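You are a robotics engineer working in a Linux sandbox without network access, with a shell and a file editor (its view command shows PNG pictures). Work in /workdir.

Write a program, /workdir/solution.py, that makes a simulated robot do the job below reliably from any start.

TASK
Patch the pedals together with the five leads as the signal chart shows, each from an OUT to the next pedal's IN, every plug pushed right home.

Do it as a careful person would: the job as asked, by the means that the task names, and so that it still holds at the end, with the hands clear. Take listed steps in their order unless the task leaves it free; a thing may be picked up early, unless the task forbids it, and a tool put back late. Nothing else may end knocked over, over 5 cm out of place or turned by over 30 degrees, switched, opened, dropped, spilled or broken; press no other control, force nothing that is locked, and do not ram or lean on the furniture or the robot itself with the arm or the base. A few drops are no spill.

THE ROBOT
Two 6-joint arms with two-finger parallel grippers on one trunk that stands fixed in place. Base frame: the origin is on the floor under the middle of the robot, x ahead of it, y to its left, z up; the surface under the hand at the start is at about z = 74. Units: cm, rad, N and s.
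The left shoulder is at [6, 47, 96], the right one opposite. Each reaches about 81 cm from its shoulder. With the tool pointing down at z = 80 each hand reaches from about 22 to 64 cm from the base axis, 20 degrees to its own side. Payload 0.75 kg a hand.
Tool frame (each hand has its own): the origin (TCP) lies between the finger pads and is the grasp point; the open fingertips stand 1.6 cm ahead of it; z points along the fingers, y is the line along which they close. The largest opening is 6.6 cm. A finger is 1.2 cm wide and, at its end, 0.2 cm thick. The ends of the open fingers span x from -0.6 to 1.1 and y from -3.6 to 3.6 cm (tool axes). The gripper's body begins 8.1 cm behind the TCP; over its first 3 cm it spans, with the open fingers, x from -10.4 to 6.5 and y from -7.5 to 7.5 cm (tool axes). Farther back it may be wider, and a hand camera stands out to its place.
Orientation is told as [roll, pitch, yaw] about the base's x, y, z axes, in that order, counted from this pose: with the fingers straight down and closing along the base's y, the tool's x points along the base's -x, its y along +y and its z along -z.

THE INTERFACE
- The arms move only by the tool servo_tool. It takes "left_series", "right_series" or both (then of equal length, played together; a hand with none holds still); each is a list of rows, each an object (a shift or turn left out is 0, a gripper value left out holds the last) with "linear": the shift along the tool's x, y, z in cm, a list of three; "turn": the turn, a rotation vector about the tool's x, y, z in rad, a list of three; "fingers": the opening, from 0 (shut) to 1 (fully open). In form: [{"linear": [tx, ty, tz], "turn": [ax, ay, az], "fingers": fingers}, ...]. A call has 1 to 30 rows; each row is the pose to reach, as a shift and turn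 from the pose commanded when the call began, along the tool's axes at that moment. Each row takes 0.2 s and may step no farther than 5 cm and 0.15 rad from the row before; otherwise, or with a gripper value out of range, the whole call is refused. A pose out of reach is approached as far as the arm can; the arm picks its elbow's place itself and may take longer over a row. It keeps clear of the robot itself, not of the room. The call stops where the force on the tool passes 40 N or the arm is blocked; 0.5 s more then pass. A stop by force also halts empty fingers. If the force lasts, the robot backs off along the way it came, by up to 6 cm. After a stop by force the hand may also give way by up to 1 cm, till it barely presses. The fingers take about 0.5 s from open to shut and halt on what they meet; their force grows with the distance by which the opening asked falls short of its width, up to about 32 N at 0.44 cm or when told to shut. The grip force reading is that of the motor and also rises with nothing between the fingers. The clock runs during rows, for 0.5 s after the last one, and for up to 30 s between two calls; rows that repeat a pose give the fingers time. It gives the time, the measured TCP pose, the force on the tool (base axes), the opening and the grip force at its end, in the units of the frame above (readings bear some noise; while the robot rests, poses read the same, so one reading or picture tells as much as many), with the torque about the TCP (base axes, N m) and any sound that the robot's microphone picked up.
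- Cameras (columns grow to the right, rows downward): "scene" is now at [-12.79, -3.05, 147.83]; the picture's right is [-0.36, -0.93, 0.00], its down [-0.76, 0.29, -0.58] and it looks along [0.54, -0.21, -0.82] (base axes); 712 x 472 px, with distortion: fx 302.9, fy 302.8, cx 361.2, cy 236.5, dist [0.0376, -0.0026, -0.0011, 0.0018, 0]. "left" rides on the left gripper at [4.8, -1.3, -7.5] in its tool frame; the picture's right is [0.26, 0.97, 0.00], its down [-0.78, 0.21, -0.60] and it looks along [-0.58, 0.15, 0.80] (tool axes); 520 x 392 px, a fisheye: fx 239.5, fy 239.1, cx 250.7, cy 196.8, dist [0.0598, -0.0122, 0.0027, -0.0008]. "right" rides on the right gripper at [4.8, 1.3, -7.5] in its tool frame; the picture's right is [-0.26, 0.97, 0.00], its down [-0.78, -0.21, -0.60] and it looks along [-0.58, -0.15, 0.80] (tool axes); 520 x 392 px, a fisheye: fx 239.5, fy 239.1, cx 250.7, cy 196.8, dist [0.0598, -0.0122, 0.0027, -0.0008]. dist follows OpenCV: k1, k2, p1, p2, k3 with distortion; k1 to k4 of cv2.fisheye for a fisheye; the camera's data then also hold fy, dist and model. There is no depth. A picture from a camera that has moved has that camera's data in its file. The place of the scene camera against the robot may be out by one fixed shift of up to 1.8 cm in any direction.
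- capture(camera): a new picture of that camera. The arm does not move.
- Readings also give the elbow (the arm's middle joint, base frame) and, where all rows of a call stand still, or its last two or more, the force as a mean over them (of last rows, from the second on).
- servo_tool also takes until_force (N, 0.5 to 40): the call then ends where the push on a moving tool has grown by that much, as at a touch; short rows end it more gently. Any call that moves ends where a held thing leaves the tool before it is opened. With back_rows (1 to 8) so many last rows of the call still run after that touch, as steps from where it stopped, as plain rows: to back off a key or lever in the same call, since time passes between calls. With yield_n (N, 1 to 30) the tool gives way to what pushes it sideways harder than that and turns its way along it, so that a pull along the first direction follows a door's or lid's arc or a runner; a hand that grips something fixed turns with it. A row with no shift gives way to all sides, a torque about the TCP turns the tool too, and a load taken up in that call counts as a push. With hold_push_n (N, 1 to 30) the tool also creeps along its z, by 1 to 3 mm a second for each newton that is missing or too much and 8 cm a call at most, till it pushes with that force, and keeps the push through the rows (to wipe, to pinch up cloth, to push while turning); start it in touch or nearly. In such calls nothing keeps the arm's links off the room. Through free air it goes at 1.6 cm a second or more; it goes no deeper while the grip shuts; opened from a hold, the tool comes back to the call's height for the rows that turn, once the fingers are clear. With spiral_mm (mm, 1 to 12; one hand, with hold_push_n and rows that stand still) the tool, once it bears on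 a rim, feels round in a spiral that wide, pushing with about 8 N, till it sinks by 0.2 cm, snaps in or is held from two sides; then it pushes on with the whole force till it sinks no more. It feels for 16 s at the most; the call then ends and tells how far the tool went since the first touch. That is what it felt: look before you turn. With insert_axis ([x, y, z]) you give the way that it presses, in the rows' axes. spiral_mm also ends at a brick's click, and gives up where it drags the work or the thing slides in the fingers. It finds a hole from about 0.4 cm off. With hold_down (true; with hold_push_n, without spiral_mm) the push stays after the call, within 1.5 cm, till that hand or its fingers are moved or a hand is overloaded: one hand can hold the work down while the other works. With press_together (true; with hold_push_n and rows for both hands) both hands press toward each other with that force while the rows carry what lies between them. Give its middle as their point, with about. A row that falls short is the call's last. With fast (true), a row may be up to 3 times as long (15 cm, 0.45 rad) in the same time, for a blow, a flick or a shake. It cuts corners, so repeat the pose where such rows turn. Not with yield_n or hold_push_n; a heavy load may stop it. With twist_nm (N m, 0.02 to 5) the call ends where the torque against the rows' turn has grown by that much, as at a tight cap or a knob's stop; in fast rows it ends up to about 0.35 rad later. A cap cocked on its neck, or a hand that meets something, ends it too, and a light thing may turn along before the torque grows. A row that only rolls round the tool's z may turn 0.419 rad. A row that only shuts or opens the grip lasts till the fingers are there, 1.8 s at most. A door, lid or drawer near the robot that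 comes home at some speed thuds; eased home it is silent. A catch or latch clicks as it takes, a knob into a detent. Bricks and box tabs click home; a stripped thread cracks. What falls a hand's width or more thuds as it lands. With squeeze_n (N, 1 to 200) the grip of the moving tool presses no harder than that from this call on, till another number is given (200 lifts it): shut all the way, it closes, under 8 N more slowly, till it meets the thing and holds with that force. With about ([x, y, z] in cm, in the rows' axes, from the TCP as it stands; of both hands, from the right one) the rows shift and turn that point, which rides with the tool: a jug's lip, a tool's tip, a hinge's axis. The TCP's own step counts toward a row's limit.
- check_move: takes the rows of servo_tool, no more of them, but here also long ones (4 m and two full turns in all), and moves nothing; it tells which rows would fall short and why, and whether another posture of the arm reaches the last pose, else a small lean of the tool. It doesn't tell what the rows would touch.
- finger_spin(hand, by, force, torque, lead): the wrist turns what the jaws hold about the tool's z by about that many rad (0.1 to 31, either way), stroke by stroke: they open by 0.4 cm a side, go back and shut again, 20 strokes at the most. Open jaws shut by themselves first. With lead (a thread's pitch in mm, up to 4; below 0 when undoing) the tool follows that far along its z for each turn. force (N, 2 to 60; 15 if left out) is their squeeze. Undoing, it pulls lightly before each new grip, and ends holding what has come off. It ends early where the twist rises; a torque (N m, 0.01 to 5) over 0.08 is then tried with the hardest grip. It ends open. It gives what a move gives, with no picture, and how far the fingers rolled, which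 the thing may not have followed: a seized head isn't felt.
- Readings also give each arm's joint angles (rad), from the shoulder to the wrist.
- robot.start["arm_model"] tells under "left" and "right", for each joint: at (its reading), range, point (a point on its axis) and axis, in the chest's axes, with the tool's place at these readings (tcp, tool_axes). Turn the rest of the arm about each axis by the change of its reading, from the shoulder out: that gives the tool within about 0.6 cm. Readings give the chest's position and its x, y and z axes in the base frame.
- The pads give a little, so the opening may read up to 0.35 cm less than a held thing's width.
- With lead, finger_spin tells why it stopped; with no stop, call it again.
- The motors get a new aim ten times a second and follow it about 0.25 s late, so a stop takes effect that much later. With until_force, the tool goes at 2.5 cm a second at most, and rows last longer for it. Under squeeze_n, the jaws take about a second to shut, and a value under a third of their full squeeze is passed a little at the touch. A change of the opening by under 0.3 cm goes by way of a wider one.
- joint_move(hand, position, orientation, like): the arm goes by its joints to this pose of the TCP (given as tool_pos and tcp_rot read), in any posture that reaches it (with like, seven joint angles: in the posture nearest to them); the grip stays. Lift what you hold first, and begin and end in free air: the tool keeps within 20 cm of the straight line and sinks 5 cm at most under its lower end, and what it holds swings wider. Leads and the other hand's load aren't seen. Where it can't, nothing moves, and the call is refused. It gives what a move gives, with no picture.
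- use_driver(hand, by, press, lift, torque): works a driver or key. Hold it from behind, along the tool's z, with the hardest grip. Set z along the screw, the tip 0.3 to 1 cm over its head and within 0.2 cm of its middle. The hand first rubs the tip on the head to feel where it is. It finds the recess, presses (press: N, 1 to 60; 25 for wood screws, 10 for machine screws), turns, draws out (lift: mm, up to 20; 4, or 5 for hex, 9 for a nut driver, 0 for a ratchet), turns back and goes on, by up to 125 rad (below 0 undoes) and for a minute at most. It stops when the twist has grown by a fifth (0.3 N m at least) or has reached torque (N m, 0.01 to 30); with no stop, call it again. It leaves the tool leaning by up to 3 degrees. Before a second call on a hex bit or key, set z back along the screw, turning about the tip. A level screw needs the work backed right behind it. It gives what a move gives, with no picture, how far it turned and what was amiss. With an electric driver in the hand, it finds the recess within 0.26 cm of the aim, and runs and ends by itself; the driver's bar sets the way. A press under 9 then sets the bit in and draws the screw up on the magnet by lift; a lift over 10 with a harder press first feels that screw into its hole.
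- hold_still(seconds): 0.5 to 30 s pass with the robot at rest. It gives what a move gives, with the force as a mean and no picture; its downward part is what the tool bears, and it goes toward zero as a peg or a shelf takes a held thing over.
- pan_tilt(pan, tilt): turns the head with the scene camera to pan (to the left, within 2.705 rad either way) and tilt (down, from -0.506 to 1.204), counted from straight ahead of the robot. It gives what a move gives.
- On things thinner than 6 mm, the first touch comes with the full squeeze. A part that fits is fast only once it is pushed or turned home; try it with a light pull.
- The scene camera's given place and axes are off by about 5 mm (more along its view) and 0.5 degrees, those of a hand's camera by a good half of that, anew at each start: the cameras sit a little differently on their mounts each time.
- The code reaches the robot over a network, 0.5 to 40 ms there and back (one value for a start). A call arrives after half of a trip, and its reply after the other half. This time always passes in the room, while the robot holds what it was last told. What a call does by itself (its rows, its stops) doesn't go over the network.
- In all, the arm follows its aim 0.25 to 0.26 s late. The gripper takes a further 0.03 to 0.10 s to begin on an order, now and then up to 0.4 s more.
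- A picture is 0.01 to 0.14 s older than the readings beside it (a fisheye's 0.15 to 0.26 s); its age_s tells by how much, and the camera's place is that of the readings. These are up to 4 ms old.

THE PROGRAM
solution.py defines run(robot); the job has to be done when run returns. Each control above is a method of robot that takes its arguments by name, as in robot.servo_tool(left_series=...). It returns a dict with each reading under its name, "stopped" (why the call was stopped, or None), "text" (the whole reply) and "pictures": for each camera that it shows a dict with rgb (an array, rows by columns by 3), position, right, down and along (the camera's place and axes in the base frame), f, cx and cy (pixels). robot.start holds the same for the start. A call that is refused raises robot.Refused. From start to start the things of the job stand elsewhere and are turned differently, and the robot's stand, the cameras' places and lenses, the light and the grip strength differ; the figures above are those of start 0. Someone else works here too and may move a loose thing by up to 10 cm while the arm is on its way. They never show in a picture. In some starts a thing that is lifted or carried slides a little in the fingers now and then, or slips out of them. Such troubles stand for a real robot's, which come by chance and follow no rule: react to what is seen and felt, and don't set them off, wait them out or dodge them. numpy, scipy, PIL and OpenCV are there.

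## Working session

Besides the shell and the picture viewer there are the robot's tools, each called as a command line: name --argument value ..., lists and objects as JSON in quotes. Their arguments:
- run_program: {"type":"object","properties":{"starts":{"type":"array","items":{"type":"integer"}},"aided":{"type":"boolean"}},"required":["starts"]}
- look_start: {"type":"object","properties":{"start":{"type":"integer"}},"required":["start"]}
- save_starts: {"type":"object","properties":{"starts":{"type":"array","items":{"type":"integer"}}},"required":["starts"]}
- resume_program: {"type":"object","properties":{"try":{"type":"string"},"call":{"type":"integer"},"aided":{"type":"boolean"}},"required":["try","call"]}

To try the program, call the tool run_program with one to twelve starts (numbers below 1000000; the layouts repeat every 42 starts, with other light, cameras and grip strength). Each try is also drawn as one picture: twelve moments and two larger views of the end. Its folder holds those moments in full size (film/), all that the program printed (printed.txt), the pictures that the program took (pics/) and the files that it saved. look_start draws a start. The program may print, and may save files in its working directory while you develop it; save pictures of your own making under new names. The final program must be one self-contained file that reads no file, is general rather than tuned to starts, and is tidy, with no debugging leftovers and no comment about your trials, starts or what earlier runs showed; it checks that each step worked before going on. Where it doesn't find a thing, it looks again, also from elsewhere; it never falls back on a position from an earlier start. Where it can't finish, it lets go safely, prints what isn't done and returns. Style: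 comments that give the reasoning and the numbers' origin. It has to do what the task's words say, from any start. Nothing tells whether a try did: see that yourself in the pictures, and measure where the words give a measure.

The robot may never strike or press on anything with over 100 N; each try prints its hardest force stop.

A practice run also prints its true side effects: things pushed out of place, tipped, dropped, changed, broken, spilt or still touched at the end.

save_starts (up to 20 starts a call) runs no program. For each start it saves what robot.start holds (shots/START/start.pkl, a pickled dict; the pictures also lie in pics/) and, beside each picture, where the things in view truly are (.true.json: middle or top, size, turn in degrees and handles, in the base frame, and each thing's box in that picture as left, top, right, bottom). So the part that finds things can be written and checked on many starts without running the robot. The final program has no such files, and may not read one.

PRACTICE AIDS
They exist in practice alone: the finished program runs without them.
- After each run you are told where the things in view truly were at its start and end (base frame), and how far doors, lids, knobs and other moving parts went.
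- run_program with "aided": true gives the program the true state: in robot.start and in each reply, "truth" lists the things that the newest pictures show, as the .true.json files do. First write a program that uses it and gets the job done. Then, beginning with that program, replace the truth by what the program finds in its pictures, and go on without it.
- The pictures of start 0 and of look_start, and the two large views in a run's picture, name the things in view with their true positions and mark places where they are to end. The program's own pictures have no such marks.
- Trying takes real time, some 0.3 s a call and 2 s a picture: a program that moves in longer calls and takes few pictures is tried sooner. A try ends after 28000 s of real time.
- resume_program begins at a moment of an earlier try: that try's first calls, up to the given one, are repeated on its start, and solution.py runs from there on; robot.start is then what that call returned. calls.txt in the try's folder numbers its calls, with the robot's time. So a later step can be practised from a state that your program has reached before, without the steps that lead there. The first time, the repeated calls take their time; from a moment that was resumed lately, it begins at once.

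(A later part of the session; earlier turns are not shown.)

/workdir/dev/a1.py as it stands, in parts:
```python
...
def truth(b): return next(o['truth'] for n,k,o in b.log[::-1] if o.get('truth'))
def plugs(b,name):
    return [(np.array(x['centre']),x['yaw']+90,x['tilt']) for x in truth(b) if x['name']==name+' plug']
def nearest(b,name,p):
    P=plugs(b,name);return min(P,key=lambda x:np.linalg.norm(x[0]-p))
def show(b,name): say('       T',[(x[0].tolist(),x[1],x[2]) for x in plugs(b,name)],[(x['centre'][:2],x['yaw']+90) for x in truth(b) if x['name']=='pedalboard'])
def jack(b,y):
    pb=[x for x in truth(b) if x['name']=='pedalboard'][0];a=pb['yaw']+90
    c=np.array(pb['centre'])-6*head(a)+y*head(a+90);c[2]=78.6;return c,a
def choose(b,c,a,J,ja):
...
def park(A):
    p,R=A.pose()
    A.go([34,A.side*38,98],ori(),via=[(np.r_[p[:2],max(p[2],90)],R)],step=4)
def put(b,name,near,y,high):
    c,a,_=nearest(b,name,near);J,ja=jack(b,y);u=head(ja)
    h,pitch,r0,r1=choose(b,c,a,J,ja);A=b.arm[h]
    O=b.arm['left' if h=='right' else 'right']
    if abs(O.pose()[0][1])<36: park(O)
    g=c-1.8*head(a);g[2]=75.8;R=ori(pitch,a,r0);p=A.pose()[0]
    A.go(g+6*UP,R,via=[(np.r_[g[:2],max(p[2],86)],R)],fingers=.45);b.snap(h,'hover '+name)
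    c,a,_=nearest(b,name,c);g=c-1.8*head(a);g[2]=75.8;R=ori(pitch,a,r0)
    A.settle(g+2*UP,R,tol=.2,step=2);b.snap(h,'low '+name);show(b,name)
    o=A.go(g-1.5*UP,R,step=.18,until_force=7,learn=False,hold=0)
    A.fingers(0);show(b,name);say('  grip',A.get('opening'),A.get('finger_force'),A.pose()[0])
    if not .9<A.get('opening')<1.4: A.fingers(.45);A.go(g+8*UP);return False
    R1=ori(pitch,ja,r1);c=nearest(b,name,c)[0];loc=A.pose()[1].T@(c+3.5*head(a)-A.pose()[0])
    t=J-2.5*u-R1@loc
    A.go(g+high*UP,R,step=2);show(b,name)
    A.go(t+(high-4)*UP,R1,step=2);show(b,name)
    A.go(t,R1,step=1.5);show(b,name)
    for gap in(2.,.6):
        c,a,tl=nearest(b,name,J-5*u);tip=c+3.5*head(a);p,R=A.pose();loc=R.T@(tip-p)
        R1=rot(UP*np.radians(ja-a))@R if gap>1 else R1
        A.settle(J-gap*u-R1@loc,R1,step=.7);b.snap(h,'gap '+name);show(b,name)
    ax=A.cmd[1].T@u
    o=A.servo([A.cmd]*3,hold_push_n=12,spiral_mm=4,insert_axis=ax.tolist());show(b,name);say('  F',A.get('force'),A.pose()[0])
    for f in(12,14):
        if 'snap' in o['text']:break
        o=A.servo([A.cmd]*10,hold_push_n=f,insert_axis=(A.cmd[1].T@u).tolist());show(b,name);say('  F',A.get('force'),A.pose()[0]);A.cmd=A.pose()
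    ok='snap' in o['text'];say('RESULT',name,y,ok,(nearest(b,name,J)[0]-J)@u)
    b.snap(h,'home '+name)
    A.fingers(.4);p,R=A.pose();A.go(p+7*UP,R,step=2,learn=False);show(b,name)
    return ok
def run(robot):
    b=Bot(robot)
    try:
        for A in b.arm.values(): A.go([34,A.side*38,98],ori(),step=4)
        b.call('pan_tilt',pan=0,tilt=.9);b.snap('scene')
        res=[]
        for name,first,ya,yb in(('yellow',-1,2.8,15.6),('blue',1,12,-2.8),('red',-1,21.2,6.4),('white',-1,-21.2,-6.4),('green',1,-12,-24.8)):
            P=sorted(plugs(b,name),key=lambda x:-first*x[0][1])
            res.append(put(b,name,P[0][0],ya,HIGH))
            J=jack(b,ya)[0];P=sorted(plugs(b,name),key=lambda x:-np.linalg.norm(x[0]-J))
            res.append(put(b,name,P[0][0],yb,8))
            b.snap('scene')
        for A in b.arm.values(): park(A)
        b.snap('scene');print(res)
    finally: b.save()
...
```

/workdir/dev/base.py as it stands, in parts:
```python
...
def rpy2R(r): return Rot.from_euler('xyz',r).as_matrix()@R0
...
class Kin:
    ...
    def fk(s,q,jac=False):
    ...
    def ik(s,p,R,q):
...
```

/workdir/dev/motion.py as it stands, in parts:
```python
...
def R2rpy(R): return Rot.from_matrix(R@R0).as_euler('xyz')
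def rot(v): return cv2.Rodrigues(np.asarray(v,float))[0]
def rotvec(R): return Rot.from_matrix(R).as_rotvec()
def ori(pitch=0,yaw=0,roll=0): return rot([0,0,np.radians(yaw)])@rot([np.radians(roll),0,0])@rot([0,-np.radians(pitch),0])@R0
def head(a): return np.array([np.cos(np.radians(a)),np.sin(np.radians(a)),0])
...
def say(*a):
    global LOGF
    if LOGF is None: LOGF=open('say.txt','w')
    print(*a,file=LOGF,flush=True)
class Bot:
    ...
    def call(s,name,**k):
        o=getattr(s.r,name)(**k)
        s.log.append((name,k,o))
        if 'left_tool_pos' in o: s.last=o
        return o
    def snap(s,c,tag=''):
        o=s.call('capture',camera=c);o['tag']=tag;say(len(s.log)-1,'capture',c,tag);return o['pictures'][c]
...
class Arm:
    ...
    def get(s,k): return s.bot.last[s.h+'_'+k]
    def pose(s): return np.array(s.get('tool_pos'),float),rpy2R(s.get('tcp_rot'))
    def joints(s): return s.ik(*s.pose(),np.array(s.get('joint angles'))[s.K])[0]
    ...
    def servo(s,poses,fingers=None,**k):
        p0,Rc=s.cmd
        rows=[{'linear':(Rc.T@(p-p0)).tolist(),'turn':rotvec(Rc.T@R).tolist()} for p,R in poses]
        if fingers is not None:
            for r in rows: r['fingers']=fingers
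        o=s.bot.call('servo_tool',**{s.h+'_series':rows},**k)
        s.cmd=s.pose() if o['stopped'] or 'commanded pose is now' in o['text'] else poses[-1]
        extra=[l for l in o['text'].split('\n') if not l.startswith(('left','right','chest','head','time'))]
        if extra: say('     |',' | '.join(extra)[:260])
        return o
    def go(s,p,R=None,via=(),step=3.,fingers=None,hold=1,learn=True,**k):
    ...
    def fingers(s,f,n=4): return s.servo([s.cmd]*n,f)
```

run_program --starts '[0,35]' --aided true

```text
start 0: the program crashed; ended at 188 s after 120 calls; force stops 1, the hardest at 40 N; side effects: none; picture: runs/011_start0/film.png
truly, at the start (base frame, cm): red patch lead middle [23.9, 21.6, 74.3]; red plug middle [35.6, 24.2, 74.6], turned -91.0 degrees; red plug middle [35.8, 18.9, 74.6], turned -89.0 degrees; yellow patch lead middle [20.6, 17.3, 74.5]; yellow plug middle [32.0, 13.3, 74.7], turned -120.0 degrees; yellow plug middle [29.3, 9.2, 74.6], turned -122.0 degrees; blue patch lead middle [21.8, -3.4, 74.3]; blue plug middle [33.2, 0.5, 74.6], turned -83.0 degrees; blue plug middle [33.8, -4.6, 74.6], turned -83.0 degrees; white patch lead middle [24.0, -15.9, 74.3]; white plug middle [35.2, -11.5, 74.6], turned -81.0 degrees; white plug middle [36.0, -16.7, 74.6], turned -81.0 degrees; green patch lead middle [23.9, -31.3, 74.3]; green plug middle [32.7, -23.0, 74.6], turned -59.0 degrees; green plug middle [35.4, -27.5, 74.6], turned -59.0 degrees; pedalboard middle [48.4, -2.1, 78.5], turned -90.0 degrees
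truly, at the end (base frame, cm): red patch lead middle [27.0, 7.2, 74.6]; red plug middle [39.4, 2.9, 74.6], turned 84.0 degrees; red plug middle [37.0, 16.1, 74.6], turned 120.0 degrees; yellow patch lead middle [27.7, 11.1, 76.2]; yellow plug middle [41.6, 13.7, 78.6], turned -91.0 degrees; yellow plug middle [32.5, -1.8, 74.6], turned -144.0 degrees; blue patch lead middle [28.1, 6.6, 75.7]; blue plug middle [41.3, 10.1, 78.6], turned -91.0 degrees; blue plug middle [34.5, -5.9, 74.7], turned -138.0 degrees; white patch lead middle [24.0, -15.9, 74.3]; white plug middle [35.2, -11.5, 74.6], turned -81.0 degrees; white plug middle [36.0, -16.7, 74.6], turned -81.0 degrees; green patch lead middle [23.9, -31.3, 74.3]; green plug middle [32.7, -23.0, 74.6], turned -59.0 degrees; green plug middle [35.4, -27.5, 74.6], turned -59.0 degrees; pedalboard middle [48.9, -2.0, 78.5], turned -91.0 degrees
Traceback (most recent call last):
  File "solution.py", line 169, in run
    res.append(put(b,name,P[0][0],ya,HIGH))
               ~~~^^^^^^^^^^^^^^^^^^^^^^^^
  File "solution.py", line 135, in put
    if abs(O.pose()[0][1])<36: park(O)
                               ~~~~^^^
  File "solution.py", line 130, in park
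    A.go([34,A.side*38,98],ori(),via=[(np.r_[p[:2],max(p[2],90)],R)],step=4)
    ~~~~^^^^^^^^^^^^^^^^^^^^^^^^^^^^^^^^^^^^^^^^^^^^^^^^^^^^^^^^^^^^^^^^^^^^
  File "solution.py", line 90, in go
    o=s.servo(poses[:30],fingers,**k);poses=poses[30:]
  File "solution.py", line 69, in servo
    o=s.bot.call('servo_tool',**{s.h+'_series':rows},**k)
  File "solution.py", line 20, in call
    o=getattr(s.r,name)(**k)
Refused: row 2 steps farther than a row can; nothing moved

start 35: the program crashed; ended at 5 s after 4 calls; force stops 0; side effects: none; picture: runs/011_start35/film.png
truly, at the start (base frame, cm): red patch lead middle [27.6, 30.0, 74.3]; red plug middle [39.7, 30.5, 74.6], turned -100.0 degrees; red plug middle [38.8, 25.4, 74.6], turned -100.0 degrees; yellow patch lead middle [34.1, 11.6, 74.3]; yellow plug middle [44.7, 17.5, 74.6], turned -73.0 degrees; yellow plug middle [46.1, 12.5, 74.6], turned -73.0 degrees; blue patch lead middle [32.9, -1.3, 74.3]; blue plug middle [42.9, 5.6, 74.6], turned -68.0 degrees; blue plug middle [44.9, 0.7, 74.6], turned -68.0 degrees; white patch lead middle [35.2, -9.9, 74.3]; white plug middle [47.1, -8.0, 74.6], turned -93.0 degrees; white plug middle [46.9, -13.2, 74.6], turned -93.0 degrees; green patch lead middle [35.9, -30.0, 74.3]; green plug middle [45.0, -22.2, 74.6], turned -61.0 degrees; green plug middle [47.5, -26.7, 74.6], turned -61.0 degrees; pedalboard middle [59.5, 3.6, 78.5], turned -89.0 degrees
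truly, at the end (base frame, cm): red patch lead middle [27.6, 30.0, 74.3]; red plug middle [39.7, 30.5, 74.6], turned -100.0 degrees; red plug middle [38.8, 25.4, 74.6], turned -100.0 degrees; yellow patch lead middle [34.1, 11.6, 74.3]; yellow plug middle [44.7, 17.5, 74.6], turned -73.0 degrees; yellow plug middle [46.1, 12.5, 74.6], turned -73.0 degrees; blue patch lead middle [32.9, -1.3, 74.3]; blue plug middle [42.9, 5.6, 74.6], turned -68.0 degrees; blue plug middle [44.9, 0.7, 74.6], turned -68.0 degrees; white patch lead middle [35.2, -9.9, 74.3]; white plug middle [47.1, -8.0, 74.6], turned -93.0 degrees; white plug middle [46.9, -13.2, 74.6], turned -93.0 degrees; green patch lead middle [35.9, -30.0, 74.3]; green plug middle [45.0, -22.2, 74.6], turned -61.0 degrees; green plug middle [47.5, -26.7, 74.6], turned -61.0 degrees
Traceback (most recent call last):
  File "solution.py", line 169, in run
    res.append(put(b,name,P[0][0],ya,HIGH))
               ~~~^^^^^^^^^^^^^^^^^^^^^^^^
  File "solution.py", line 132, in put
    c,a,_=nearest(b,name,near);J,ja=jack(b,y);u=head(ja)
                                    ~~~~^^^^^
  File "solution.py", line 114, in jack
    pb=[x for x in truth(b) if x['name']=='pedalboard'][0];a=pb['yaw']+90
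       ~~~~~~~~~~~~~~~~~~~~~~~~~~~~~~~~~~~~~~~~~~~~~~~~^^^
IndexError: list index out of range
```

```bash
cd /workdir; cut -c1-260 runs/011_start0/say.txt | head -130
```

```text
1 left to [34. 38. 98.] err [-0.1  -0.05  0.15] rot [-0.8 -0.3 -0.1] dq [ -5. -10.   5.  12.  -4. -11.] lag [  3. -10.   4. -13.  -2.   8.] F [11.7, -5.0, 4.3] op 6.58
2 right to [ 34. -38.  98.] err [-0.12  0.09  0.05] rot [ 0.6 -0.1  0.1] dq [-2. -7.  5.  9. -3. -7.] lag [ -0. -13.   4. -10.  -3.   4.] F [12.4, 6.4, 2.9] op 6.6
4 capture scene 
choose (np.float64(1.88920935033689), 'left', 10, 0, -20, np.float64(39.75123420162832), np.float64(50.70149376573773))
5 left to [27.8 10.2 81.8] err [ 0.05 -0.09  0.2 ] rot [ 0.2 -0.5 -0. ] dq [  4.  -2.  -5. -13.   6.  12.] lag [-1. 13.  9.  8. -8. -8.] F [1.9, -4.5, 5.9] op 3.0
6 capture left hover yellow
7 left to [27.8 10.2 77.8] err [-0.21 -0.12 -0.03] rot [-0.1 -0.  -0.4] dq [ 5. -0.  2.  1. -4. -2.] lag [-2. 13.  6.  7. -4. -6.] F [0.1, -1.8, 3.8] op 3.0
8 left to [27.8 10.2 77.8] err [-0.12  0.04 -0.09] rot [ 0.1  0.2 -0.3] dq [ 1.  1.  2.  4. -0. -6.] lag [-3. 12. -8.  4.  3. -2.] F [-7.4, 11.4, 2.4] op 3.0
9 capture left low yellow
       T [([32.0, 13.3, 74.7], -30.0, 89), ([29.3, 9.2, 74.6], -32.0, 90)] [([48.4, -2.1], 0.0)]
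     | stopped in row 13 (left hand): the force on the tool changed by as much as was asked; the commanded pose now lies on the row's line, as far along as the tool got
10 left to [27.8 10.2 74.3] err [-0.02 -0.11  1.63] rot [ 0.   0.2 -0.5] dq [ -0. -40.  -3.  22.  43. -31.] lag [ -2.  53.  -6. -13. -47.  23.] F [-2.5, 4.4, 0.8] op 2.96
       T [([32.0, 13.3, 74.7], -30.0, 89), ([28.7, 8.3, 74.7], -37.0, 90)] [([48.4, -2.1], 0.0)]
  grip 1.16 32.2 [27.76 10.01 75.95]
12 left to [27.8 10.2 85.8] err [ 0.09  0.11 -0.57] rot [0.7 0.5 1.2] dq [-2. 18. -7. -2.  7. 20.] lag [  2. -28.  -3.   5.  -3. -12.] F [-0.7, 0.1, -9.5] op 1.16
       T [([32.4, 13.6, 74.7], -37.0, 90), ([29.1, 8.6, 84.0], -35.0, 90)] [([48.4, -2.1], 0.0)]
13 left to [34.7  2.  85.4] err [-0.02  0.23 -0.46] rot [0.7 0.2 0.2] dq [-1.  7.  3. -7.  2.  6.] lag [ -2.   6.  -5.  12.  -6. -12.] F [-9.0, 12.0, 1.9] op 1.16
       T [([36.1, 13.0, 74.6], 24.0, 90), ([35.9, 1.0, 83.8], -5.0, 92)] [([48.4, -2.1], 0.0)]
14 left to [34.7  2.  79.4] err [ 0.17 -0.06  0.25] rot [-0.3  0.3  0.3] dq [-4. -2. -6. 11.  6. -6.] lag [  1.   8.  12.   0. -12.  -6.] F [1.7, -4.2, 5.9] op 1.16
       T [([36.3, 12.6, 74.7], 25.0, 90), ([36.0, 0.7, 78.5], -5.0, 92)] [([48.4, -2.1], 0.0)]
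15 left to [35.7  1.8 79.8] err [0.07 0.01 0.01] rot [-0.1 -0.1 -0.1] dq [-1. -0.  1.  1. -3. -4.] lag [-0.  9. -6.  6.  0. -9.] F [-5.7, 9.4, 3.3] op 1.16
16 capture left gap yellow
       T [([36.3, 12.6, 74.7], 25.0, 90), ([36.9, 0.7, 78.6], 0.0, 92)] [([48.4, -2.1], 0.0)]
17 left to [37.1  1.8 79.8] err [ 0.12  0.04 -0.02] rot [ 0.2 -0.1  0.5] dq [  0.   2.  -3. -13.   3.  18.] lag [ -2.   7.  -3.  13.  -3. -24.] F [-10.5, 13.1, 2.3] op 1.16
18 left to [37.1  1.8 79.8] err [ 0.08 -0.01 -0.06] rot [-0.1 -0.  -0.1] dq [-2.  2. -1.  4. -3. -7.] lag [ -0. -30.  13.   8. -10. -18.] F [10.0, -14.7, -6.2] op 1.16
19 left to [37.1  1.8 79.8] err [ 0.04  0.22 -0.18] rot [0.2 0.1 0.6] dq [-2.  0.  6. -7. -3. 14.] lag [  4. -32.   6.  13.   1. -22.] F [5.0, -6.3, -7.7] op 1.16
20 capture left gap yellow
       T [([36.3, 12.5, 74.7], 25.0, 90), ([38.4, 1.0, 78.5], 1.0, 93)] [([48.4, -2.1], 0.0)]
     | the left tool went since the first touch: [0.18, -0.14, 0.27] | stops so far: 1, the hardest at 40 N | stopped in row 3 (left hand): the force on the tool passed its limit at 40 N (the readings are from after the stop); the commanded pose is now the mea
       T [([36.2, 12.8, 74.7], 29.0, 90), ([38.9, 0.4, 79.5], 2.0, 89)] [([48.4, -2.1], 0.0)]
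  F [1.4, -2.1, -0.9] [37.82  1.38 80.9 ]
     | stops so far: 1, the hardest at 40 N
       T [([36.2, 12.8, 74.7], 29.0, 90), ([38.9, 0.0, 79.5], 2.0, 89)] [([48.4, -2.1], 0.0)]
  F [-25.4, 18.7, 3.9] [37.89  0.9  80.87]
     | stops so far: 1, the hardest at 40 N
       T [([36.2, 12.7, 74.7], 30.0, 90), ([38.9, -0.2, 79.4], 2.0, 90)] [([48.4, -2.1], 0.0)]
  F [-28.1, 21.0, 2.4] [37.89  0.75 80.79]
RESULT yellow 2.8 False -3.5
24 capture left home yellow
     | stops so far: 1, the hardest at 40 N
     | stops so far: 1, the hardest at 40 N
26 left to [40.   1.5 88.1] err [ 0.25 -0.35  0.29] rot [-0.8 -1.4 -2. ] dq [ -1.  -2.  -0.   6. -21. -43.] lag [ 37. -30.  -2.   7.  22.  21.] F [-1.5, 3.5, -8.8] op 2.65
       T [([36.4, 12.3, 74.6], 30.0, 90), ([38.6, -1.4, 74.7], -10.0, 83)] [([48.4, -2.1], 0.0)]
choose (np.float64(0.04), 'left', 20, 0, 0, np.float64(45.27417633273337), np.float64(43.90132133842808))
     | stops so far: 1, the hardest at 40 N
27 left to [34.8 11.4 81.8] err [1.62 0.49 0.01] rot [-1.  -0.9 -0.4] dq [-34.  -1.   3. -16. -36. -21.] lag [40.  8. 10. 29. 27. -1.] F [2.2, -4.7, 4.4] op 2.97
28 capture left hover yellow
     | stops so far: 1, the hardest at 40 N
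29 left to [34.8 11.4 77.8] err [0.41 0.11 0.11] rot [-0.  -0.5  0.2] dq [-6. -0. -3. -9. -1.  4.] lag [46.  8. 12. 39. 28. -5.] F [3.5, -4.4, 5.2] op 2.97
     | stops so far: 1, the hardest at 40 N
30 left to [34.8 11.4 77.8] err [ 0.33  0.24 -0.19] rot [ 1.2 -0.4 -1.5] dq [ -2.   8.  -2. -22.   4. -16.] lag [48. -0. 14. 30. 23. -2.] F [-3.4, 8.6, 2.9] op 2.97
     | stops so far: 1, the hardest at 40 N
31 left to [34.8 11.4 77.8] err [-0.03  0.    0.01] rot [ 0.4 -0.3 -0.4] dq [  4.   1.  -0. -10.   4.   3.] lag [ 44. -33.  16.  41.  24.  -8.] F [9.4, -14.4, -5.5] op 2.97
32 capture left low yellow
       T [([36.4, 12.3, 74.6], 30.0, 90), ([38.6, -1.4, 74.7], -10.0, 83)] [([48.4, -2.1], 0.0)]
     | stops so far: 1, the hardest at 40 N | stopped in row 12 (left hand): the force on the tool changed by as much as was asked; the commanded pose now lies on the row's line, as far along as the tool got
33 left to [34.8 11.4 74.3] err [1.28 1.43 1.52] rot [0.8 0.1 2.1] dq [-38. -36.   6.   9.  39. -22.] lag [ 36.  44.  -9.  32. -17.  14.] F [-3.0, 0.1, 1.3] op 2.95
     | stops so far: 1, the hardest at 40 N
       T [([36.6, 12.1, 74.7], 27.0, 90), ([38.6, -1.4, 74.7], -10.0, 83)] [([48.4, -2.1], 0.0)]
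  grip 1.18 31.9 [36.17 12.85 75.84]
     | stops so far: 1, the hardest at 40 N
35 left to [34.8 11.4 83.8] err [-2.11 -1.28  0.1 ] rot [-1.2  1.2 -0.9] dq [ 43. -10.   7.  34.  -3.   9.] lag [  1. -23. -10.   7.   3. -11.] F [-0.8, 3.3, -8.7] op 1.18
       T [([33.1, 9.4, 82.7], 25.0, 89), ([38.4, -1.8, 74.6], -1.0, 90)] [([48.4, -2.1], 0.0)]
     | stops so far: 1, the hardest at 40 N
36 left to [36.4 14.5 83.8] err [-0.89  0.63 -0.31] rot [0.8 2.1 1.3] dq [ 1. -5. 12. 39. 27. -9.] lag [ -3. -18.   4.  -1.  -5.  -1.] F [7.6, -12.9, -4.7] op 1.18
       T [([35.9, 14.2, 82.3], -3.0, 88), ([35.8, -2.2, 74.7], -37.0, 86)] [([48.4, -2.1], 0.0)]
     | stops so far: 1, the hardest at 40 N
37 left to [36.4 14.5 79.8] err [ 0.04 -0.11  0.22] rot [-0.2  0.  -0.7] dq [ -1.  -5.  -1.   7.  -2. -19.] lag [-1. 13.  4. -8. -3. 11.] F [-0.2, -2.1, 4.0] op 1.18
       T [([36.7, 13.4, 78.8], -5.0, 90), ([35.9, -1.9, 74.7], -33.0, 86)] [([48.4, -2.1], 0.0)]
     | stops so far: 1, the hardest at 40 N
38 left to [36.6 14.5 79.8] err [ 0.12  0.05 -0.02] rot [-0.2 -0.4  0.4] dq [ -1.   0.   3. -13.  -5.  18.] lag [  2.  13. -13.   4.   9.  -7.] F [-7.9, 11.4, 2.9] op 1.18
     | stops so far: 1, the hardest at 40 N
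39 left to [36.6 14.5 79.8] err [ 0.03 -0.03  0.06] rot [-0.1  0.1  0.4] dq [-0.  0. -4.  5.  5.  2.] lag [ 2. 13. -9.  2.  4. -3.] F [-7.7, 11.9, 2.3] op 1.18
40 capture left gap yellow
       T [([36.9, 13.4, 78.7], 0.0, 90), ([35.9, -1.8, 74.7], -33.0, 86)] [([48.4, -2.1], 0.0)]
     | stops so far: 1, the hardest at 40 N
41 left to [38.  14.6 79.7] err [-0.11  0.03 -0.01] rot [0.  0.2 0.2] dq [ 1. -1.  1.  4.  3.  2.] lag [ -4.  14. -10.  -2.   2.  -5.] F [-9.1, 11.6, 2.0] op 1.18
     | stops so far: 1, the hardest at 40 N
42 left to [38.  14.6 79.7] err [ 0.06 -0.1   0.05] rot [-0.1 -0.   0.4] dq [ 0.  2. -6.  2.  4.  5.] lag [-4. 11. -3.  2. -8. -8.] F [-3.0, 3.6, 4.3] op 1.18
     | stops so far: 1, the hardest at 40 N
43 left to [38.  14.6 79.7] err [ 0.02 -0.18  0.04] rot [-0.2  0.2 -0.2] dq [ -1.   1.  -6.  10.   0. -11.] lag [ -3. -19.  10.  -6.  -8.   6.] F [3.8, -4.8, -7.0] op 1.18
44 capture left gap yellow
       T [([38.3, 13.4, 78.6], -1.0, 90), ([35.9, -1.9, 74.7], -32.0, 86)] [([48.4, -2.1], 0.0)]
     | the left tool went since the first touch: [1.39, -0.02, -0.02] | stops so far: 1, the hardest at 40 N | stopped in row 3 (left hand): it sank and bears again, or is held from two sides; the commanded pose is now the measured one
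       T [([40.5, 13.5, 78.8], 0.0, 86), ([35.8, -2.0, 74.7], -32.0, 87)] [([48.4, -2.1], 0.0)]
  F [1.2, 0.1, 0.6] [40.2  14.42 79.96]
     | stops so far: 1, the hardest at 40 N
       T [([40.7, 13.4, 78.7], 1.0, 88), ([35.8, -1.9, 74.7], -32.0, 87)] [([48.4, -2.1], 0.0)]
  F [-24.7, 18.1, 5.3] [40.49 14.35 79.83]
     | stops so far: 1, the hardest at 40 N
       T [([40.9, 13.4, 78.7], 1.0, 89), ([35.9, -2.0, 74.7], -32.0, 86)] [([48.4, -2.1], 0.0)]
  F [-26.0, 18.5, 5.8] [40.63 14.29 79.8 ]
RESULT yellow 15.6 False -1.5
48 capture left home yellow
     | stops so far: 1, the hardest at 40 N
     | stops so far: 1, the hardest at 40 N
50 left to [41.8 14.4 87.3] err [ 0.63 -0.44 -0.01] rot [-0.4 -0.9 -1.1] dq [ -3.  12. -16.  -7. -16. -15.] lag [ 19. -33.   6.   5.  20.  21.] F [-1.5, 2.4, -8.9] op 2.65
       T [([40.9, 13.5, 78.6], 0.0, 90), ([35.9, -1.9, 74.7], -32.0, 86)] [([48.4, -2.1], 0.0)]
51 capture scene 
choose (np.float64(0.04), 'left', 20, 0, 0, np.float64(49.27129581442476), np.float64(46.70638088377134))
     | stops so far: 1, the hardest at 40 N
52 left to [30.8  3.5 81.8] err [ 1.31  0.43 -0.25] rot [ 0.  -1.3 -0.5] dq [-20.   4.   8. -29. -24.  -6.] lag [22. 10.  4. 32. 16. -0.] F [2.6, -4.0, 5.5] op 2.94
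53 capture left hover blue
     | stops so far: 1, the hardest at 40 N
54 left to [30.8  3.5 77.8] err [0.62 0.26 0.08] rot [ 1.1 -1.4 -1.1] dq [ -2.   3.  -1. -36.   6.  -2.] lag [24.  7.  5. 34. 10.  2.] F [-0.3, 2.7, 4.1] op 2.94
     | stops so far: 1, the hardest at 40 N
55 left to [30.8  3.5 77.8] err [-0.09 -0.03 -0.16] rot [ 0.1  0.1 -0.2] dq [ 2.  3. -0.  1. -2. -2.] lag [ 23. -24.   5.  33.  12.   2.] F [3.4, -10.7, -4.8] op 2.94
56 capture left low blue
       T [([32.5, 4.1, 74.6], 19.0, 90), ([33.8, -4.6, 74.6], 7.0, 90)] [([48.4, -2.1], 0.0)]
     | stops so far: 1, the hardest at 40 N | stopped in row 11 (left hand): the force on the tool changed by as much as was asked; the commanded pose now lies on the row's line, as far along as the tool got
57 left to [30.8  3.5 74.3] err [-0.08 -0.01  1.87] rot [ 0.1  0.  -0.3] dq [  2. -40.   5.  11.  33. -23.] lag [ -5.  47. -15.  22. -20.  23.] F [-3.1, 7.5, 0.1] op 2.97
     | stops so far: 1, the hardest at 40 N
       T [([32.7, 3.1, 74.8], 14.0, 90), ([33.8, -4.7, 74.6], 6.0, 90)] [([48.4, -2.1], 0.0)]
  grip 1.16 32.5 [30.73  3.49 76.2 ]
     | stops so far: 1, the hardest at 40 N
59 left to [30.8  3.5 85.8] err [-0.45 -0.07 -0.15] rot [-1.1  1.5  1.5] dq [-3. -3.  3. 34. -4. 11.] lag [ -1. -23. -13.  -1.   8.  -5.] F [-1.1, 1.9, -8.9] op 1.16
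       T [([32.4, 3.2, 84.2], 17.0, 89), ([35.0, -5.8, 74.6], -4.0, 90)] [([48.4, -2.1], 0.0)]
     | stops so far: 1, the hardest at 40 N
60 left to [34.7 10.9 86. ] err [-0.71  0.05 -0.01] rot [-0.6  1.6  1.2] dq [ 2. -8.  7. 37.  7.  1.] lag [ -3. -15.  -2.  -5.   5.  -6.] F [7.9, -15.0, -2.9] op 1.16
       T [([36.0, 9.9, 84.6], -3.0, 89), ([34.9, -5.7, 74.6], -40.0, 90)] [([48.4, -2.1], 0.0)]
     | stops so far: 1, the hardest at 40 N
61 left to [34.7 10.9 80. ] err [ 0.13 -0.19  0.52] rot [-0.5 -0.1  0.2] dq [-1. -9. -6.  7.  6. -4.] lag [ -2.  16.   4. -12.  -1.   6.] F [-0.2, -2.2, 4.8] op 1.16
       T [([36.7, 9.5, 79.2], -4.0, 90), ([34.6, -5.3, 74.7], -42.0, 90)] [([48.4, -2.1], 0.0)]
     | stops so far: 1, the hardest at 40 N
62 left to [34.9 11.  79.9] err [ 0.16 -0.01  0.1 ] rot [ 0.1 -0.4  0.1] dq [ 0.  1. -4. -9.  4.  7.] lag [ -2.  15. -10.  -3.   4.  -1.] F [-7.4, 12.4, 2.7] op 1.16
     | stops so far: 1, the hardest at 40 N
63 left to [34.9 11.  79.9] err [-0.05 -0.05 -0.09] rot [ 0.1  0.3 -0.2] dq [ -0.   3.  -3.   8.   1. -10.] lag [-1. 13.  7. -8. -2.  4.] F [2.1, -5.3, 4.6] op 1.16
     | stops so far: 1, the hardest at 40 N
64 left to [34.9 11.  79.9] err [-0.11  0.2  -0.3 ] rot [ 0.3  0.3 -0.1] dq [-1.  3.  6.  0. -3. -2.] lag [ -1. -18.   1.  -3.   2.   1.] F [5.6, -9.9, -5.5] op 1.16
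65 capture left gap blue
```

View /workdir/runs/011_start0/film.png

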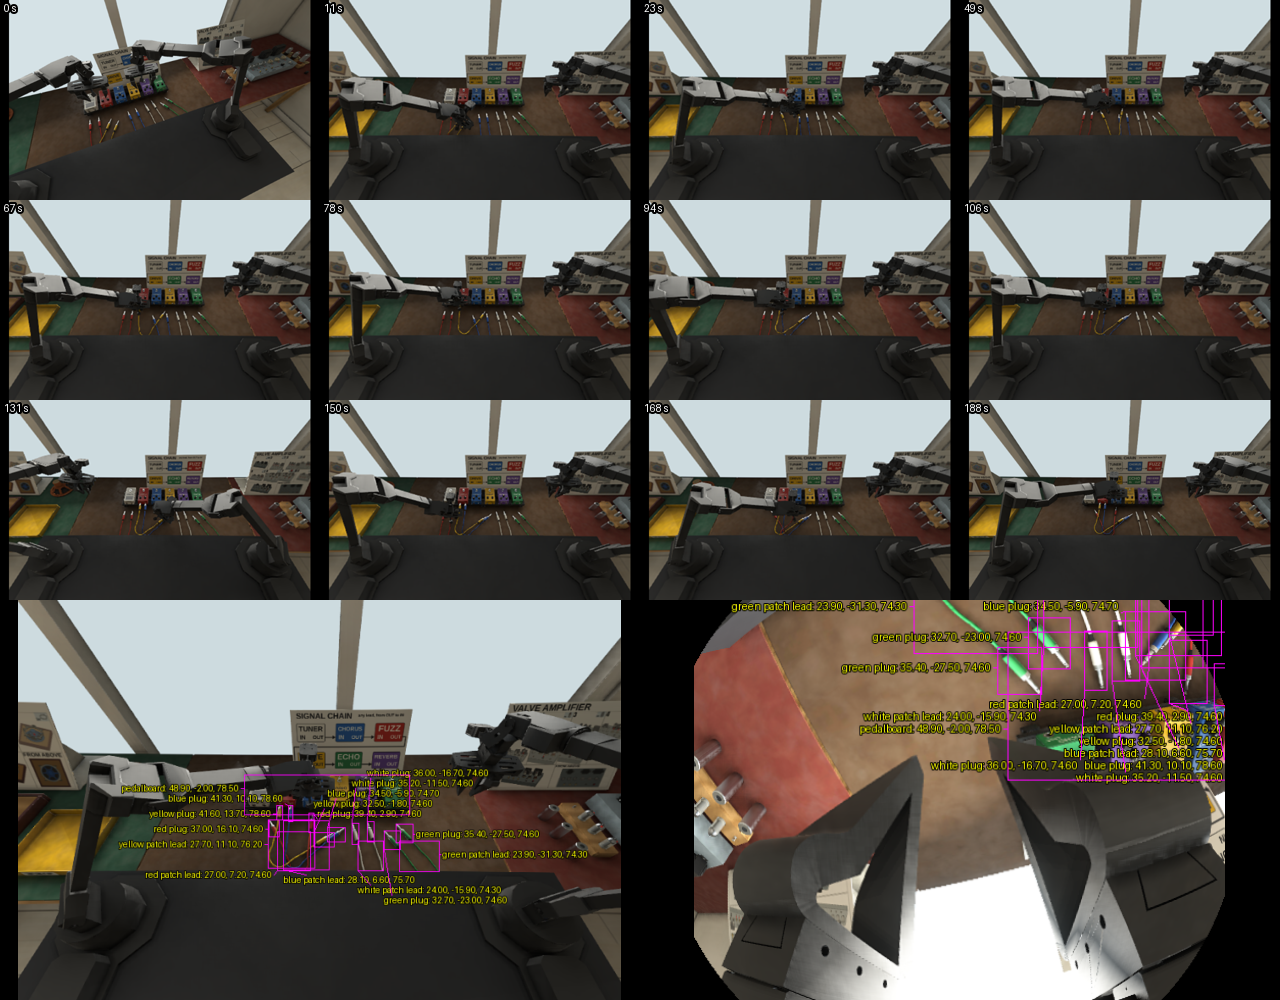

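```bash
cd /workdir; cat > dev/lag2.py <<'E'
import sys;sys.path.insert(0,'dev')
from base import *
from scipy.optimize import least_squares
np.set_printoptions(linewidth=200,suppress=True,precision=2)
D=[]
for fi,f in enumerate(['007_start0','007_start8','007_start13','007_start35']):
    L=pickle.load(open(f'runs/{f}/log.pkl','rb'));st=L[0][2]
    for hi,h in enumerate(('left','right')):
        K=Kin(st,h);cmd=(np.array(st[h+'_tool_pos']),rpy2R(st[h+'_tcp_rot']));qp=np.array(st[h+'_joint angles'])[K.k]
        for n,k,o in L[1:]:
            if n!='servo_tool' or h+'_series' not in k: continue
            r=k[h+'_series'][-1]
            cmd=(cmd[0]+cmd[1]@np.array(r.get('linear',[0,0,0])),cmd[1]@Rot.from_rotvec(r.get('turn',[0,0,0])).as_matrix())
            q=np.array(o[h+'_joint angles'])[K.k]
            pm,Rm=np.array(o[h+'_tool_pos']),rpy2R(o[h+'_tcp_rot'])
            qm,_=K.ik(pm,Rm,q);qc,e=K.ik(*cmd,q)
            if o['stopped'] or 'short' in o['text']: break
            J=K.fk(qm,True)[2];J[:3]/=100
            D.append((fi*2+hi,qm,qm-qp,qc-qm,J,np.r_[o.get(h+'_mean force',o[h+'_force']),o[h+'_moment']],Rm));qp=qm
print(len(D))
W=np.array([d[5] for d in D]);print(W.std(0))
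def model(x,d,kind):
    tau=-x[:6]*(d[3]-x[7:13]*1e-3);J=d[4]
    if kind==0: return np.linalg.solve(J@J.T+np.diag([0,0,0,1,1,1])*x[6]**2,J@tau)
    if kind==1: return np.linalg.solve(J@J.T+np.eye(6)*x[6]**2,J@tau)
    if kind==2: return np.r_[np.linalg.solve(J[:3,:3].T,tau[:3]),0,0,0]
for kind in(0,1,2):
    r=least_squares(lambda x:np.concatenate([(model(x,d,kind)-d[5])*[1,1,1,10,10,10] for d in D]),np.r_[200,230,370,77,90,30,.5,np.zeros(6)],loss='soft_l1')
    print(kind,r.x,r.fun.reshape(-1,6).std(0))
# which joint torques explain the force alone
for name,fn in(('tcp',lambda d:d[4][:3].T@d[5][:3]),('wrist',lambda d:d[4][:3].T@d[5][:3]+d[4][3:].T@np.cross(-.2*d[6][:,2],d[5][:3]))):
    T=np.array([fn(d) for d in D]);E=np.array([d[3] for d in D]);S=np.sign(np.array([d[2] for d in D]));big=np.abs(np.array([d[2] for d in D]))>.01
    for j in range(3):
        print(name,j,np.corrcoef(T[:,j],E[:,j])[0,1],[(T[big[:,j]&(S[:,j]==s),j].mean().round(2),T[big[:,j]&(S[:,j]==s),j].std().round(2)) for s in(1,-1)])
E
python3 dev/lag2.py
```

```text
212
[ 9.37 10.46  4.04  0.27  0.23  0.12]
0 [ 72.81 104.19 478.75  73.32 322.09  39.87   2.63   2.72   1.57   0.62  -2.53   1.87  -0.93] [5.02 5.86 2.78 2.16 1.65 0.8 ]
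1 [ -1.43  71.04 173.59   8.86 -12.29   2.61   0.17 -62.35  -2.3    1.07  -0.54  -1.62   6.26] [7.13 8.14 2.67 4.08 3.1  1.83]
2 [  77.13  101.2   220.95 -346.21 -291.15 -616.38    0.5     2.2    -3.13    2.76    0.      0.      0.  ] [5.51 6.46 4.38 2.7  2.34 1.18]
tcp 0 -0.25012970983037863 [(np.float64(-0.4), np.float64(0.68)), (np.float64(0.21), np.float64(0.52))]
tcp 1 0.06805899729033515 [(np.float64(0.41), np.float64(1.98)), (np.float64(0.27), np.float64(1.53))]
tcp 2 -0.7964072653054909 [(np.float64(-3.42), np.float64(2.07)), (np.float64(4.72), np.float64(1.32))]
wrist 0 -0.5441964703281824 [(np.float64(-0.27), np.float64(0.25)), (np.float64(0.25), np.float64(0.21))]
wrist 1 -0.9296099344759015 [(np.float64(-1.88), np.float64(0.43)), (np.float64(2.67), np.float64(0.85))]
wrist 2 -0.8379656055117236 [(np.float64(-1.43), np.float64(1.1)), (np.float64(2.02), np.float64(0.6))]
```

```bash
cd /workdir; cat >> dev/lag2.py <<'E'
G=np.array([d[0] for d in D])
T=np.array([d[4][:3].T@d[5][:3]+d[4][3:].T@np.cross(-.2*d[6][:,2],d[5][:3]) for d in D])
for j in range(3):
    A=np.c_[E[:,j],np.eye(8)[G]];x=np.linalg.lstsq(A,T[:,j],rcond=None)[0];print(j,x,(A@x-T[:,j]).std())
    A=np.c_[T[:,j],np.eye(8)[G]];x=np.linalg.lstsq(A,E[:,j]*1e3,rcond=None)[0];print(j,1e3/x[0],x,(A@x-E[:,j]*1e3).std())
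TM=np.array([d[4][3:].T@d[5][3:] for d in D])
for j in range(3,6):
    A=np.c_[E[:,j],np.eye(8)[G]];x=np.linalg.lstsq(A,TM[:,j],rcond=None)[0];print(j,x,(A@x-TM[:,j]).std(),TM[:,j].std())
for j in range(3):
  for s in (1,-1):
    m=big[:,j]&(S[:,j]==s);Q=np.array([d[1] for d in D])
    reach=np.array([np.linalg.norm(d[4][:2,0]) for d in D])
    A=np.c_[reach[m],np.ones(m.sum())];x=np.linalg.lstsq(A,T[m,j],rcond=None)[0];print('fric',j,s,x,(A@x-T[m,j]).std())
E
python3 dev/lag2.py | tail -16
```

```text
wrist 2 -0.8379656055117236 [(np.float64(-1.43), np.float64(1.1)), (np.float64(2.02), np.float64(0.6))]
0 [-62.14  -0.03   0.03  -0.     0.11   0.01  -0.03  -0.06  -0.02] 0.28463061061571654
0 -204.69013123009967 [-4.89  0.71  0.21  0.26  1.75  1.23  0.04 -0.34  0.34] 2.523816347948627
1 [-126.84   -0.22    0.01   -0.5    -0.43   -0.33   -0.18   -0.84   -0.94] 0.664766544376922
1 -142.994115305618 [-6.99 -1.75 -0.31 -4.18 -3.7  -2.82 -1.69 -6.52 -7.6 ] 4.936117101903802
2 [-179.33    0.23    0.5     0.16    0.41    0.87    0.01    0.46    1.  ] 1.000496563849582
2 -246.16489653132808 [-4.06  1.1   2.85  0.69  2.23  4.48 -0.12  2.43  5.68] 4.761801904106939
3 [-7.38 -0.   -0.04 -0.02 -0.07 -0.03 -0.01 -0.06 -0.06] 0.07446180733184203 0.0878266517791236
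4 [-40.14   0.01  -0.06  -0.06   0.03  -0.05   0.08  -0.1   -0.04] 0.2573262984719872 0.3591322854338882
5 [ 2.17  0.02 -0.01  0.01 -0.01  0.01  0.    0.   -0.  ] 0.053973115328010975 0.05616529309055895
fric 0 1 [ 0.   -0.27] 0.24854689316829134
fric 0 -1 [0.29 0.13] 0.2072921961110593
fric 1 1 [-0.29 -1.73] 0.42617968658673244
fric 1 -1 [4.88 0.72] 0.6119380864202715
fric 2 1 [-1.84 -0.58] 1.0829212918181157
fric 2 -1 [-4.61  4.3 ] 0.5151129518483849
```

```bash
cd /workdir; python3 - <<'E'
s=open('dev/motion.py').read()
s=s.replace("if not l.startswith(('left','right','chest','head','time'))]","if not l.startswith(('left','right','chest','head','time','stops so'))]")
s+='''    def sync(s,p,R,fingers=None):
        q=np.zeros(7);q[s.K]=s.ik(p,R,s.joints())[0]
        s.bot.call('joint_move',hand=s.h,position=list(map(float,p)),orientation=R2rpy(R).tolist(),like=q.tolist());s.cmd=(np.array(p,float),R)
    KP=np.array([150,150,230,60,60,30.])
    def loaded(s,p,R,u,force,at):
        q=s.ik(p,R,s.joints())[0];J=s.fk(q,True)[2]
        dq=np.linalg.solve(J,np.r_[u,0,0,0]);w=np.clip(dq/.002,-1,1)
        lag=(s.lag[1]+s.lag[-1])/2+w*(s.lag[1]-s.lag[-1])/2
        return s.fk(q+lag+J.T@np.r_[force,np.cross(at,force)]/100/s.KP)
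'''
open('dev/motion.py','w').write(s)
s=open('dev/a1.py').read()
s=s.replace("pb=[x for x in truth(b) if x['name']=='pedalboard'][0];","pb=next(x for n,k,o in b.log[::-1] for x in o.get('truth') or [] if x['name']=='pedalboard');")
s=s.replace("return [(np.array(x['centre']),x['yaw']+90,x['tilt']) for x in truth(b) if x['name']==name+' plug']","""for n,k,o in b.log[::-1]:
        P=[(np.array(x['centre']),x['yaw']+90,x['tilt']) for x in o.get('truth') or [] if x['name']==name+' plug']
        if len(P)==2:return P""")
i=s.index('def put');j=s.index('def run')
s=s[:i]+'''def put(b,name,near,y,high):
    c,a,_=nearest(b,name,near);J,ja=jack(b,y);u=head(ja)
    h,pitch,r0,r1=choose(b,c,a,J,ja);A=b.arm[h]
    O=b.arm['left' if h=='right' else 'right']
    if abs(O.pose()[0][1])<36: park(O)
    g=c-1.5*head(a);g[2]=75.8;R=ori(pitch,a,r0);p=A.pose()[0]
    A.go(g+6*UP,R,via=[(np.r_[g[:2],max(p[2],86)],R)],fingers=.45);b.snap(h,'hover '+name)
    c,a,_=nearest(b,name,c);g=c-1.5*head(a);g[2]=75.8;R=ori(pitch,a,r0)
    A.go(g+2*UP,R,step=2);b.snap(h,'low '+name);show(b,name)
    for dz in (.6,0,-.6,-1.2):
        A.go(g+dz*UP,R,step=.7,learn=False)
        if A.pose()[0][2]>g[2]+dz+.3:break
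    A.fingers(0);show(b,name);say('  grip',A.get('opening'),A.get('finger_force'),A.pose()[0])
    if not .9<A.get('opening')<1.4: A.fingers(.45);A.go(g+8*UP);return False
    R1=ori(pitch,ja,r1);c=nearest(b,name,c)[0];loc=A.pose()[1].T@(c+3.5*head(a)-A.pose()[0])
    t=J-3.5*u-R1@loc
    A.go(t,R1,via=[(g+high*UP,R),(t+(high-4)*UP,R1)],step=2);show(b,name)
    for gap in(2.,.5):
        c,a,tl=nearest(b,name,J-5*u);tip=c+3.5*head(a);p,R=A.pose();loc=R.T@(tip-p)
        R1=rot(UP*np.radians(ja-a))@R1 if gap>1 else R1
        t=J-gap*u-R1@loc
        A.go(t,R1,via=[(t-1.2*u,R1)],step=.6);b.snap(h,'gap '+name);show(b,name)
    t=J-R1@loc;at=R1@loc;F=2;ok=False;depth=-.5
    for i in range(14):
        goal=A.loaded(t+(depth+(.9 if F<5 else .3))*u,R1,u,F*u,at)
        p0,Rc=A.cmd;rv=rotvec(goal[1]@Rc.T)
        o=A.servo([(p0+(goal[0]-p0)*k,rot(rv*k)@Rc) for k in(.33,.67,1,1)])
        p,R=A.pose();e=p+R@loc-J;d=e@u
        say('  push',F,'depth %.2f'%d,'lat',(e-d*u).round(2),'rot',np.degrees(rotvec(R@R1.T)).round(1),'F',A.get('force'));show(b,name)
        if 'snap' in o['text']: ok=True;break
        if o['stopped']:break
        if d<depth+.25:
            if F>=17:break
            F+=3
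        depth=d
    say('RESULT',name,y,ok,(nearest(b,name,J)[0]-J)@u)
    goal=A.loaded(*A.pose(),u,0*u,at);A.servo([goal]*2);A.fingers(.4)
    b.snap(h,'home '+name)
    p,R=A.pose();A.go(p+7*UP,R,step=2,learn=False);show(b,name)
    return ok
'''+s[j:]
s=s.replace("A.go([34,A.side*38,98],ori(),step=4)\n        b.call","A.sync([34,A.side*38,98],ori())\n        b.call")
open('dev/a1.py','w').write(s)
E
cat dev/motion.py dev/a1.py > solution.py
```

```text
(no output)
```

run_program --starts '[0,35]' --aided true

```text
start 0: the program ran to its end; ended at 257 s after 212 calls; force stops 4, the hardest at 58 N; side effects: none; picture: runs/012_start0/film.png
truly, at the start (base frame, cm): red patch lead middle [23.9, 21.6, 74.3]; red plug middle [35.6, 24.2, 74.6], turned -91.0 degrees; red plug middle [35.8, 18.9, 74.6], turned -89.0 degrees; yellow patch lead middle [20.6, 17.3, 74.5]; yellow plug middle [32.0, 13.3, 74.7], turned -120.0 degrees; yellow plug middle [29.3, 9.2, 74.6], turned -122.0 degrees; blue patch lead middle [21.8, -3.4, 74.3]; blue plug middle [33.2, 0.5, 74.6], turned -83.0 degrees; blue plug middle [33.8, -4.6, 74.6], turned -83.0 degrees; white patch lead middle [24.0, -15.9, 74.3]; white plug middle [35.2, -11.5, 74.6], turned -81.0 degrees; white plug middle [36.0, -16.7, 74.6], turned -81.0 degrees; green patch lead middle [23.9, -31.3, 74.3]; green plug middle [32.7, -23.0, 74.6], turned -59.0 degrees; green plug middle [35.4, -27.5, 74.6], turned -59.0 degrees; pedalboard middle [48.4, -2.1, 78.5], turned -90.0 degrees
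truly, at the end (base frame, cm): red patch lead middle [29.9, 2.3, 75.8]; red plug middle [41.0, 4.4, 78.6], turned -90.0 degrees; red plug middle [33.3, 13.0, 74.7], turned -7.0 degrees; yellow patch lead middle [40.1, 10.7, 77.5]; yellow plug middle [48.2, 21.1, 74.7], turned -63.0 degrees; yellow plug middle [42.2, 0.8, 78.6], turned -91.0 degrees; blue patch lead middle [30.8, 2.5, 77.2]; blue plug middle [41.8, 9.9, 78.6], turned -89.0 degrees; blue plug middle [42.1, -4.8, 78.6], turned -91.0 degrees; white patch lead middle [29.1, -8.9, 75.8]; white plug middle [42.1, -8.4, 78.6], turned -91.0 degrees; white plug middle [37.3, -17.6, 74.7], turned -118.0 degrees; green patch lead middle [28.7, -15.4, 75.7]; green plug middle [42.1, -14.0, 78.6], turned -91.0 degrees; green plug middle [35.0, -26.7, 74.7], turned -133.0 degrees; pedalboard middle [48.7, -2.1, 78.5], turned -90.0 degrees
[True, False, False, True, False, False, False, True, True, False]

start 35: the program ran to its end; ended at 329 s after 265 calls; force stops 4, the hardest at 45 N; side effects: none; picture: runs/012_start35/film.png
truly, at the start (base frame, cm): red patch lead middle [27.6, 30.0, 74.3]; red plug middle [39.7, 30.5, 74.6], turned -100.0 degrees; red plug middle [38.8, 25.4, 74.6], turned -100.0 degrees; yellow patch lead middle [34.1, 11.6, 74.3]; yellow plug middle [44.7, 17.5, 74.6], turned -73.0 degrees; yellow plug middle [46.1, 12.5, 74.6], turned -73.0 degrees; blue patch lead middle [32.9, -1.3, 74.3]; blue plug middle [42.9, 5.6, 74.6], turned -68.0 degrees; blue plug middle [44.9, 0.7, 74.6], turned -68.0 degrees; white patch lead middle [35.2, -9.9, 74.3]; white plug middle [47.1, -8.0, 74.6], turned -93.0 degrees; white plug middle [46.9, -13.2, 74.6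], turned -93.0 degrees; green patch lead middle [35.9, -30.0, 74.3]; green plug middle [45.0, -22.2, 74.6], turned -61.0 degrees; green plug middle [47.5, -26.7, 74.6], turned -61.0 degrees; pedalboard middle [59.5, 3.6, 78.5], turned -89.0 degrees
truly, at the end (base frame, cm): red patch lead middle [39.5, 24.4, 75.7]; red plug middle [45.2, 35.7, 74.7], turned -43.0 degrees; red plug middle [52.8, 24.4, 78.6], turned -87.0 degrees; yellow patch lead middle [41.8, 12.0, 77.0]; yellow plug middle [53.1, 18.8, 78.6], turned -88.0 degrees; yellow plug middle [53.0, 6.1, 78.6], turned -88.0 degrees; blue patch lead middle [40.7, 0.9, 75.4]; blue plug middle [48.0, 10.6, 74.6], turned -56.0 degrees; blue plug middle [53.9, 0.5, 78.6], turned -87.0 degrees; white patch lead middle [43.3, -11.0, 77.1]; white plug middle [54.1, -3.1, 78.6], turned -87.0 degrees; white plug middle [54.7, -17.9, 78.6], turned -88.0 degrees; green patch lead middle [43.3, -15.5, 77.3]; green plug middle [54.3, -8.7, 78.6], turned -87.0 degrees; green plug middle [54.9, -21.5, 78.6], turned -88.0 degrees
[False, True, False, True, True, False, True, True, True, True]
```

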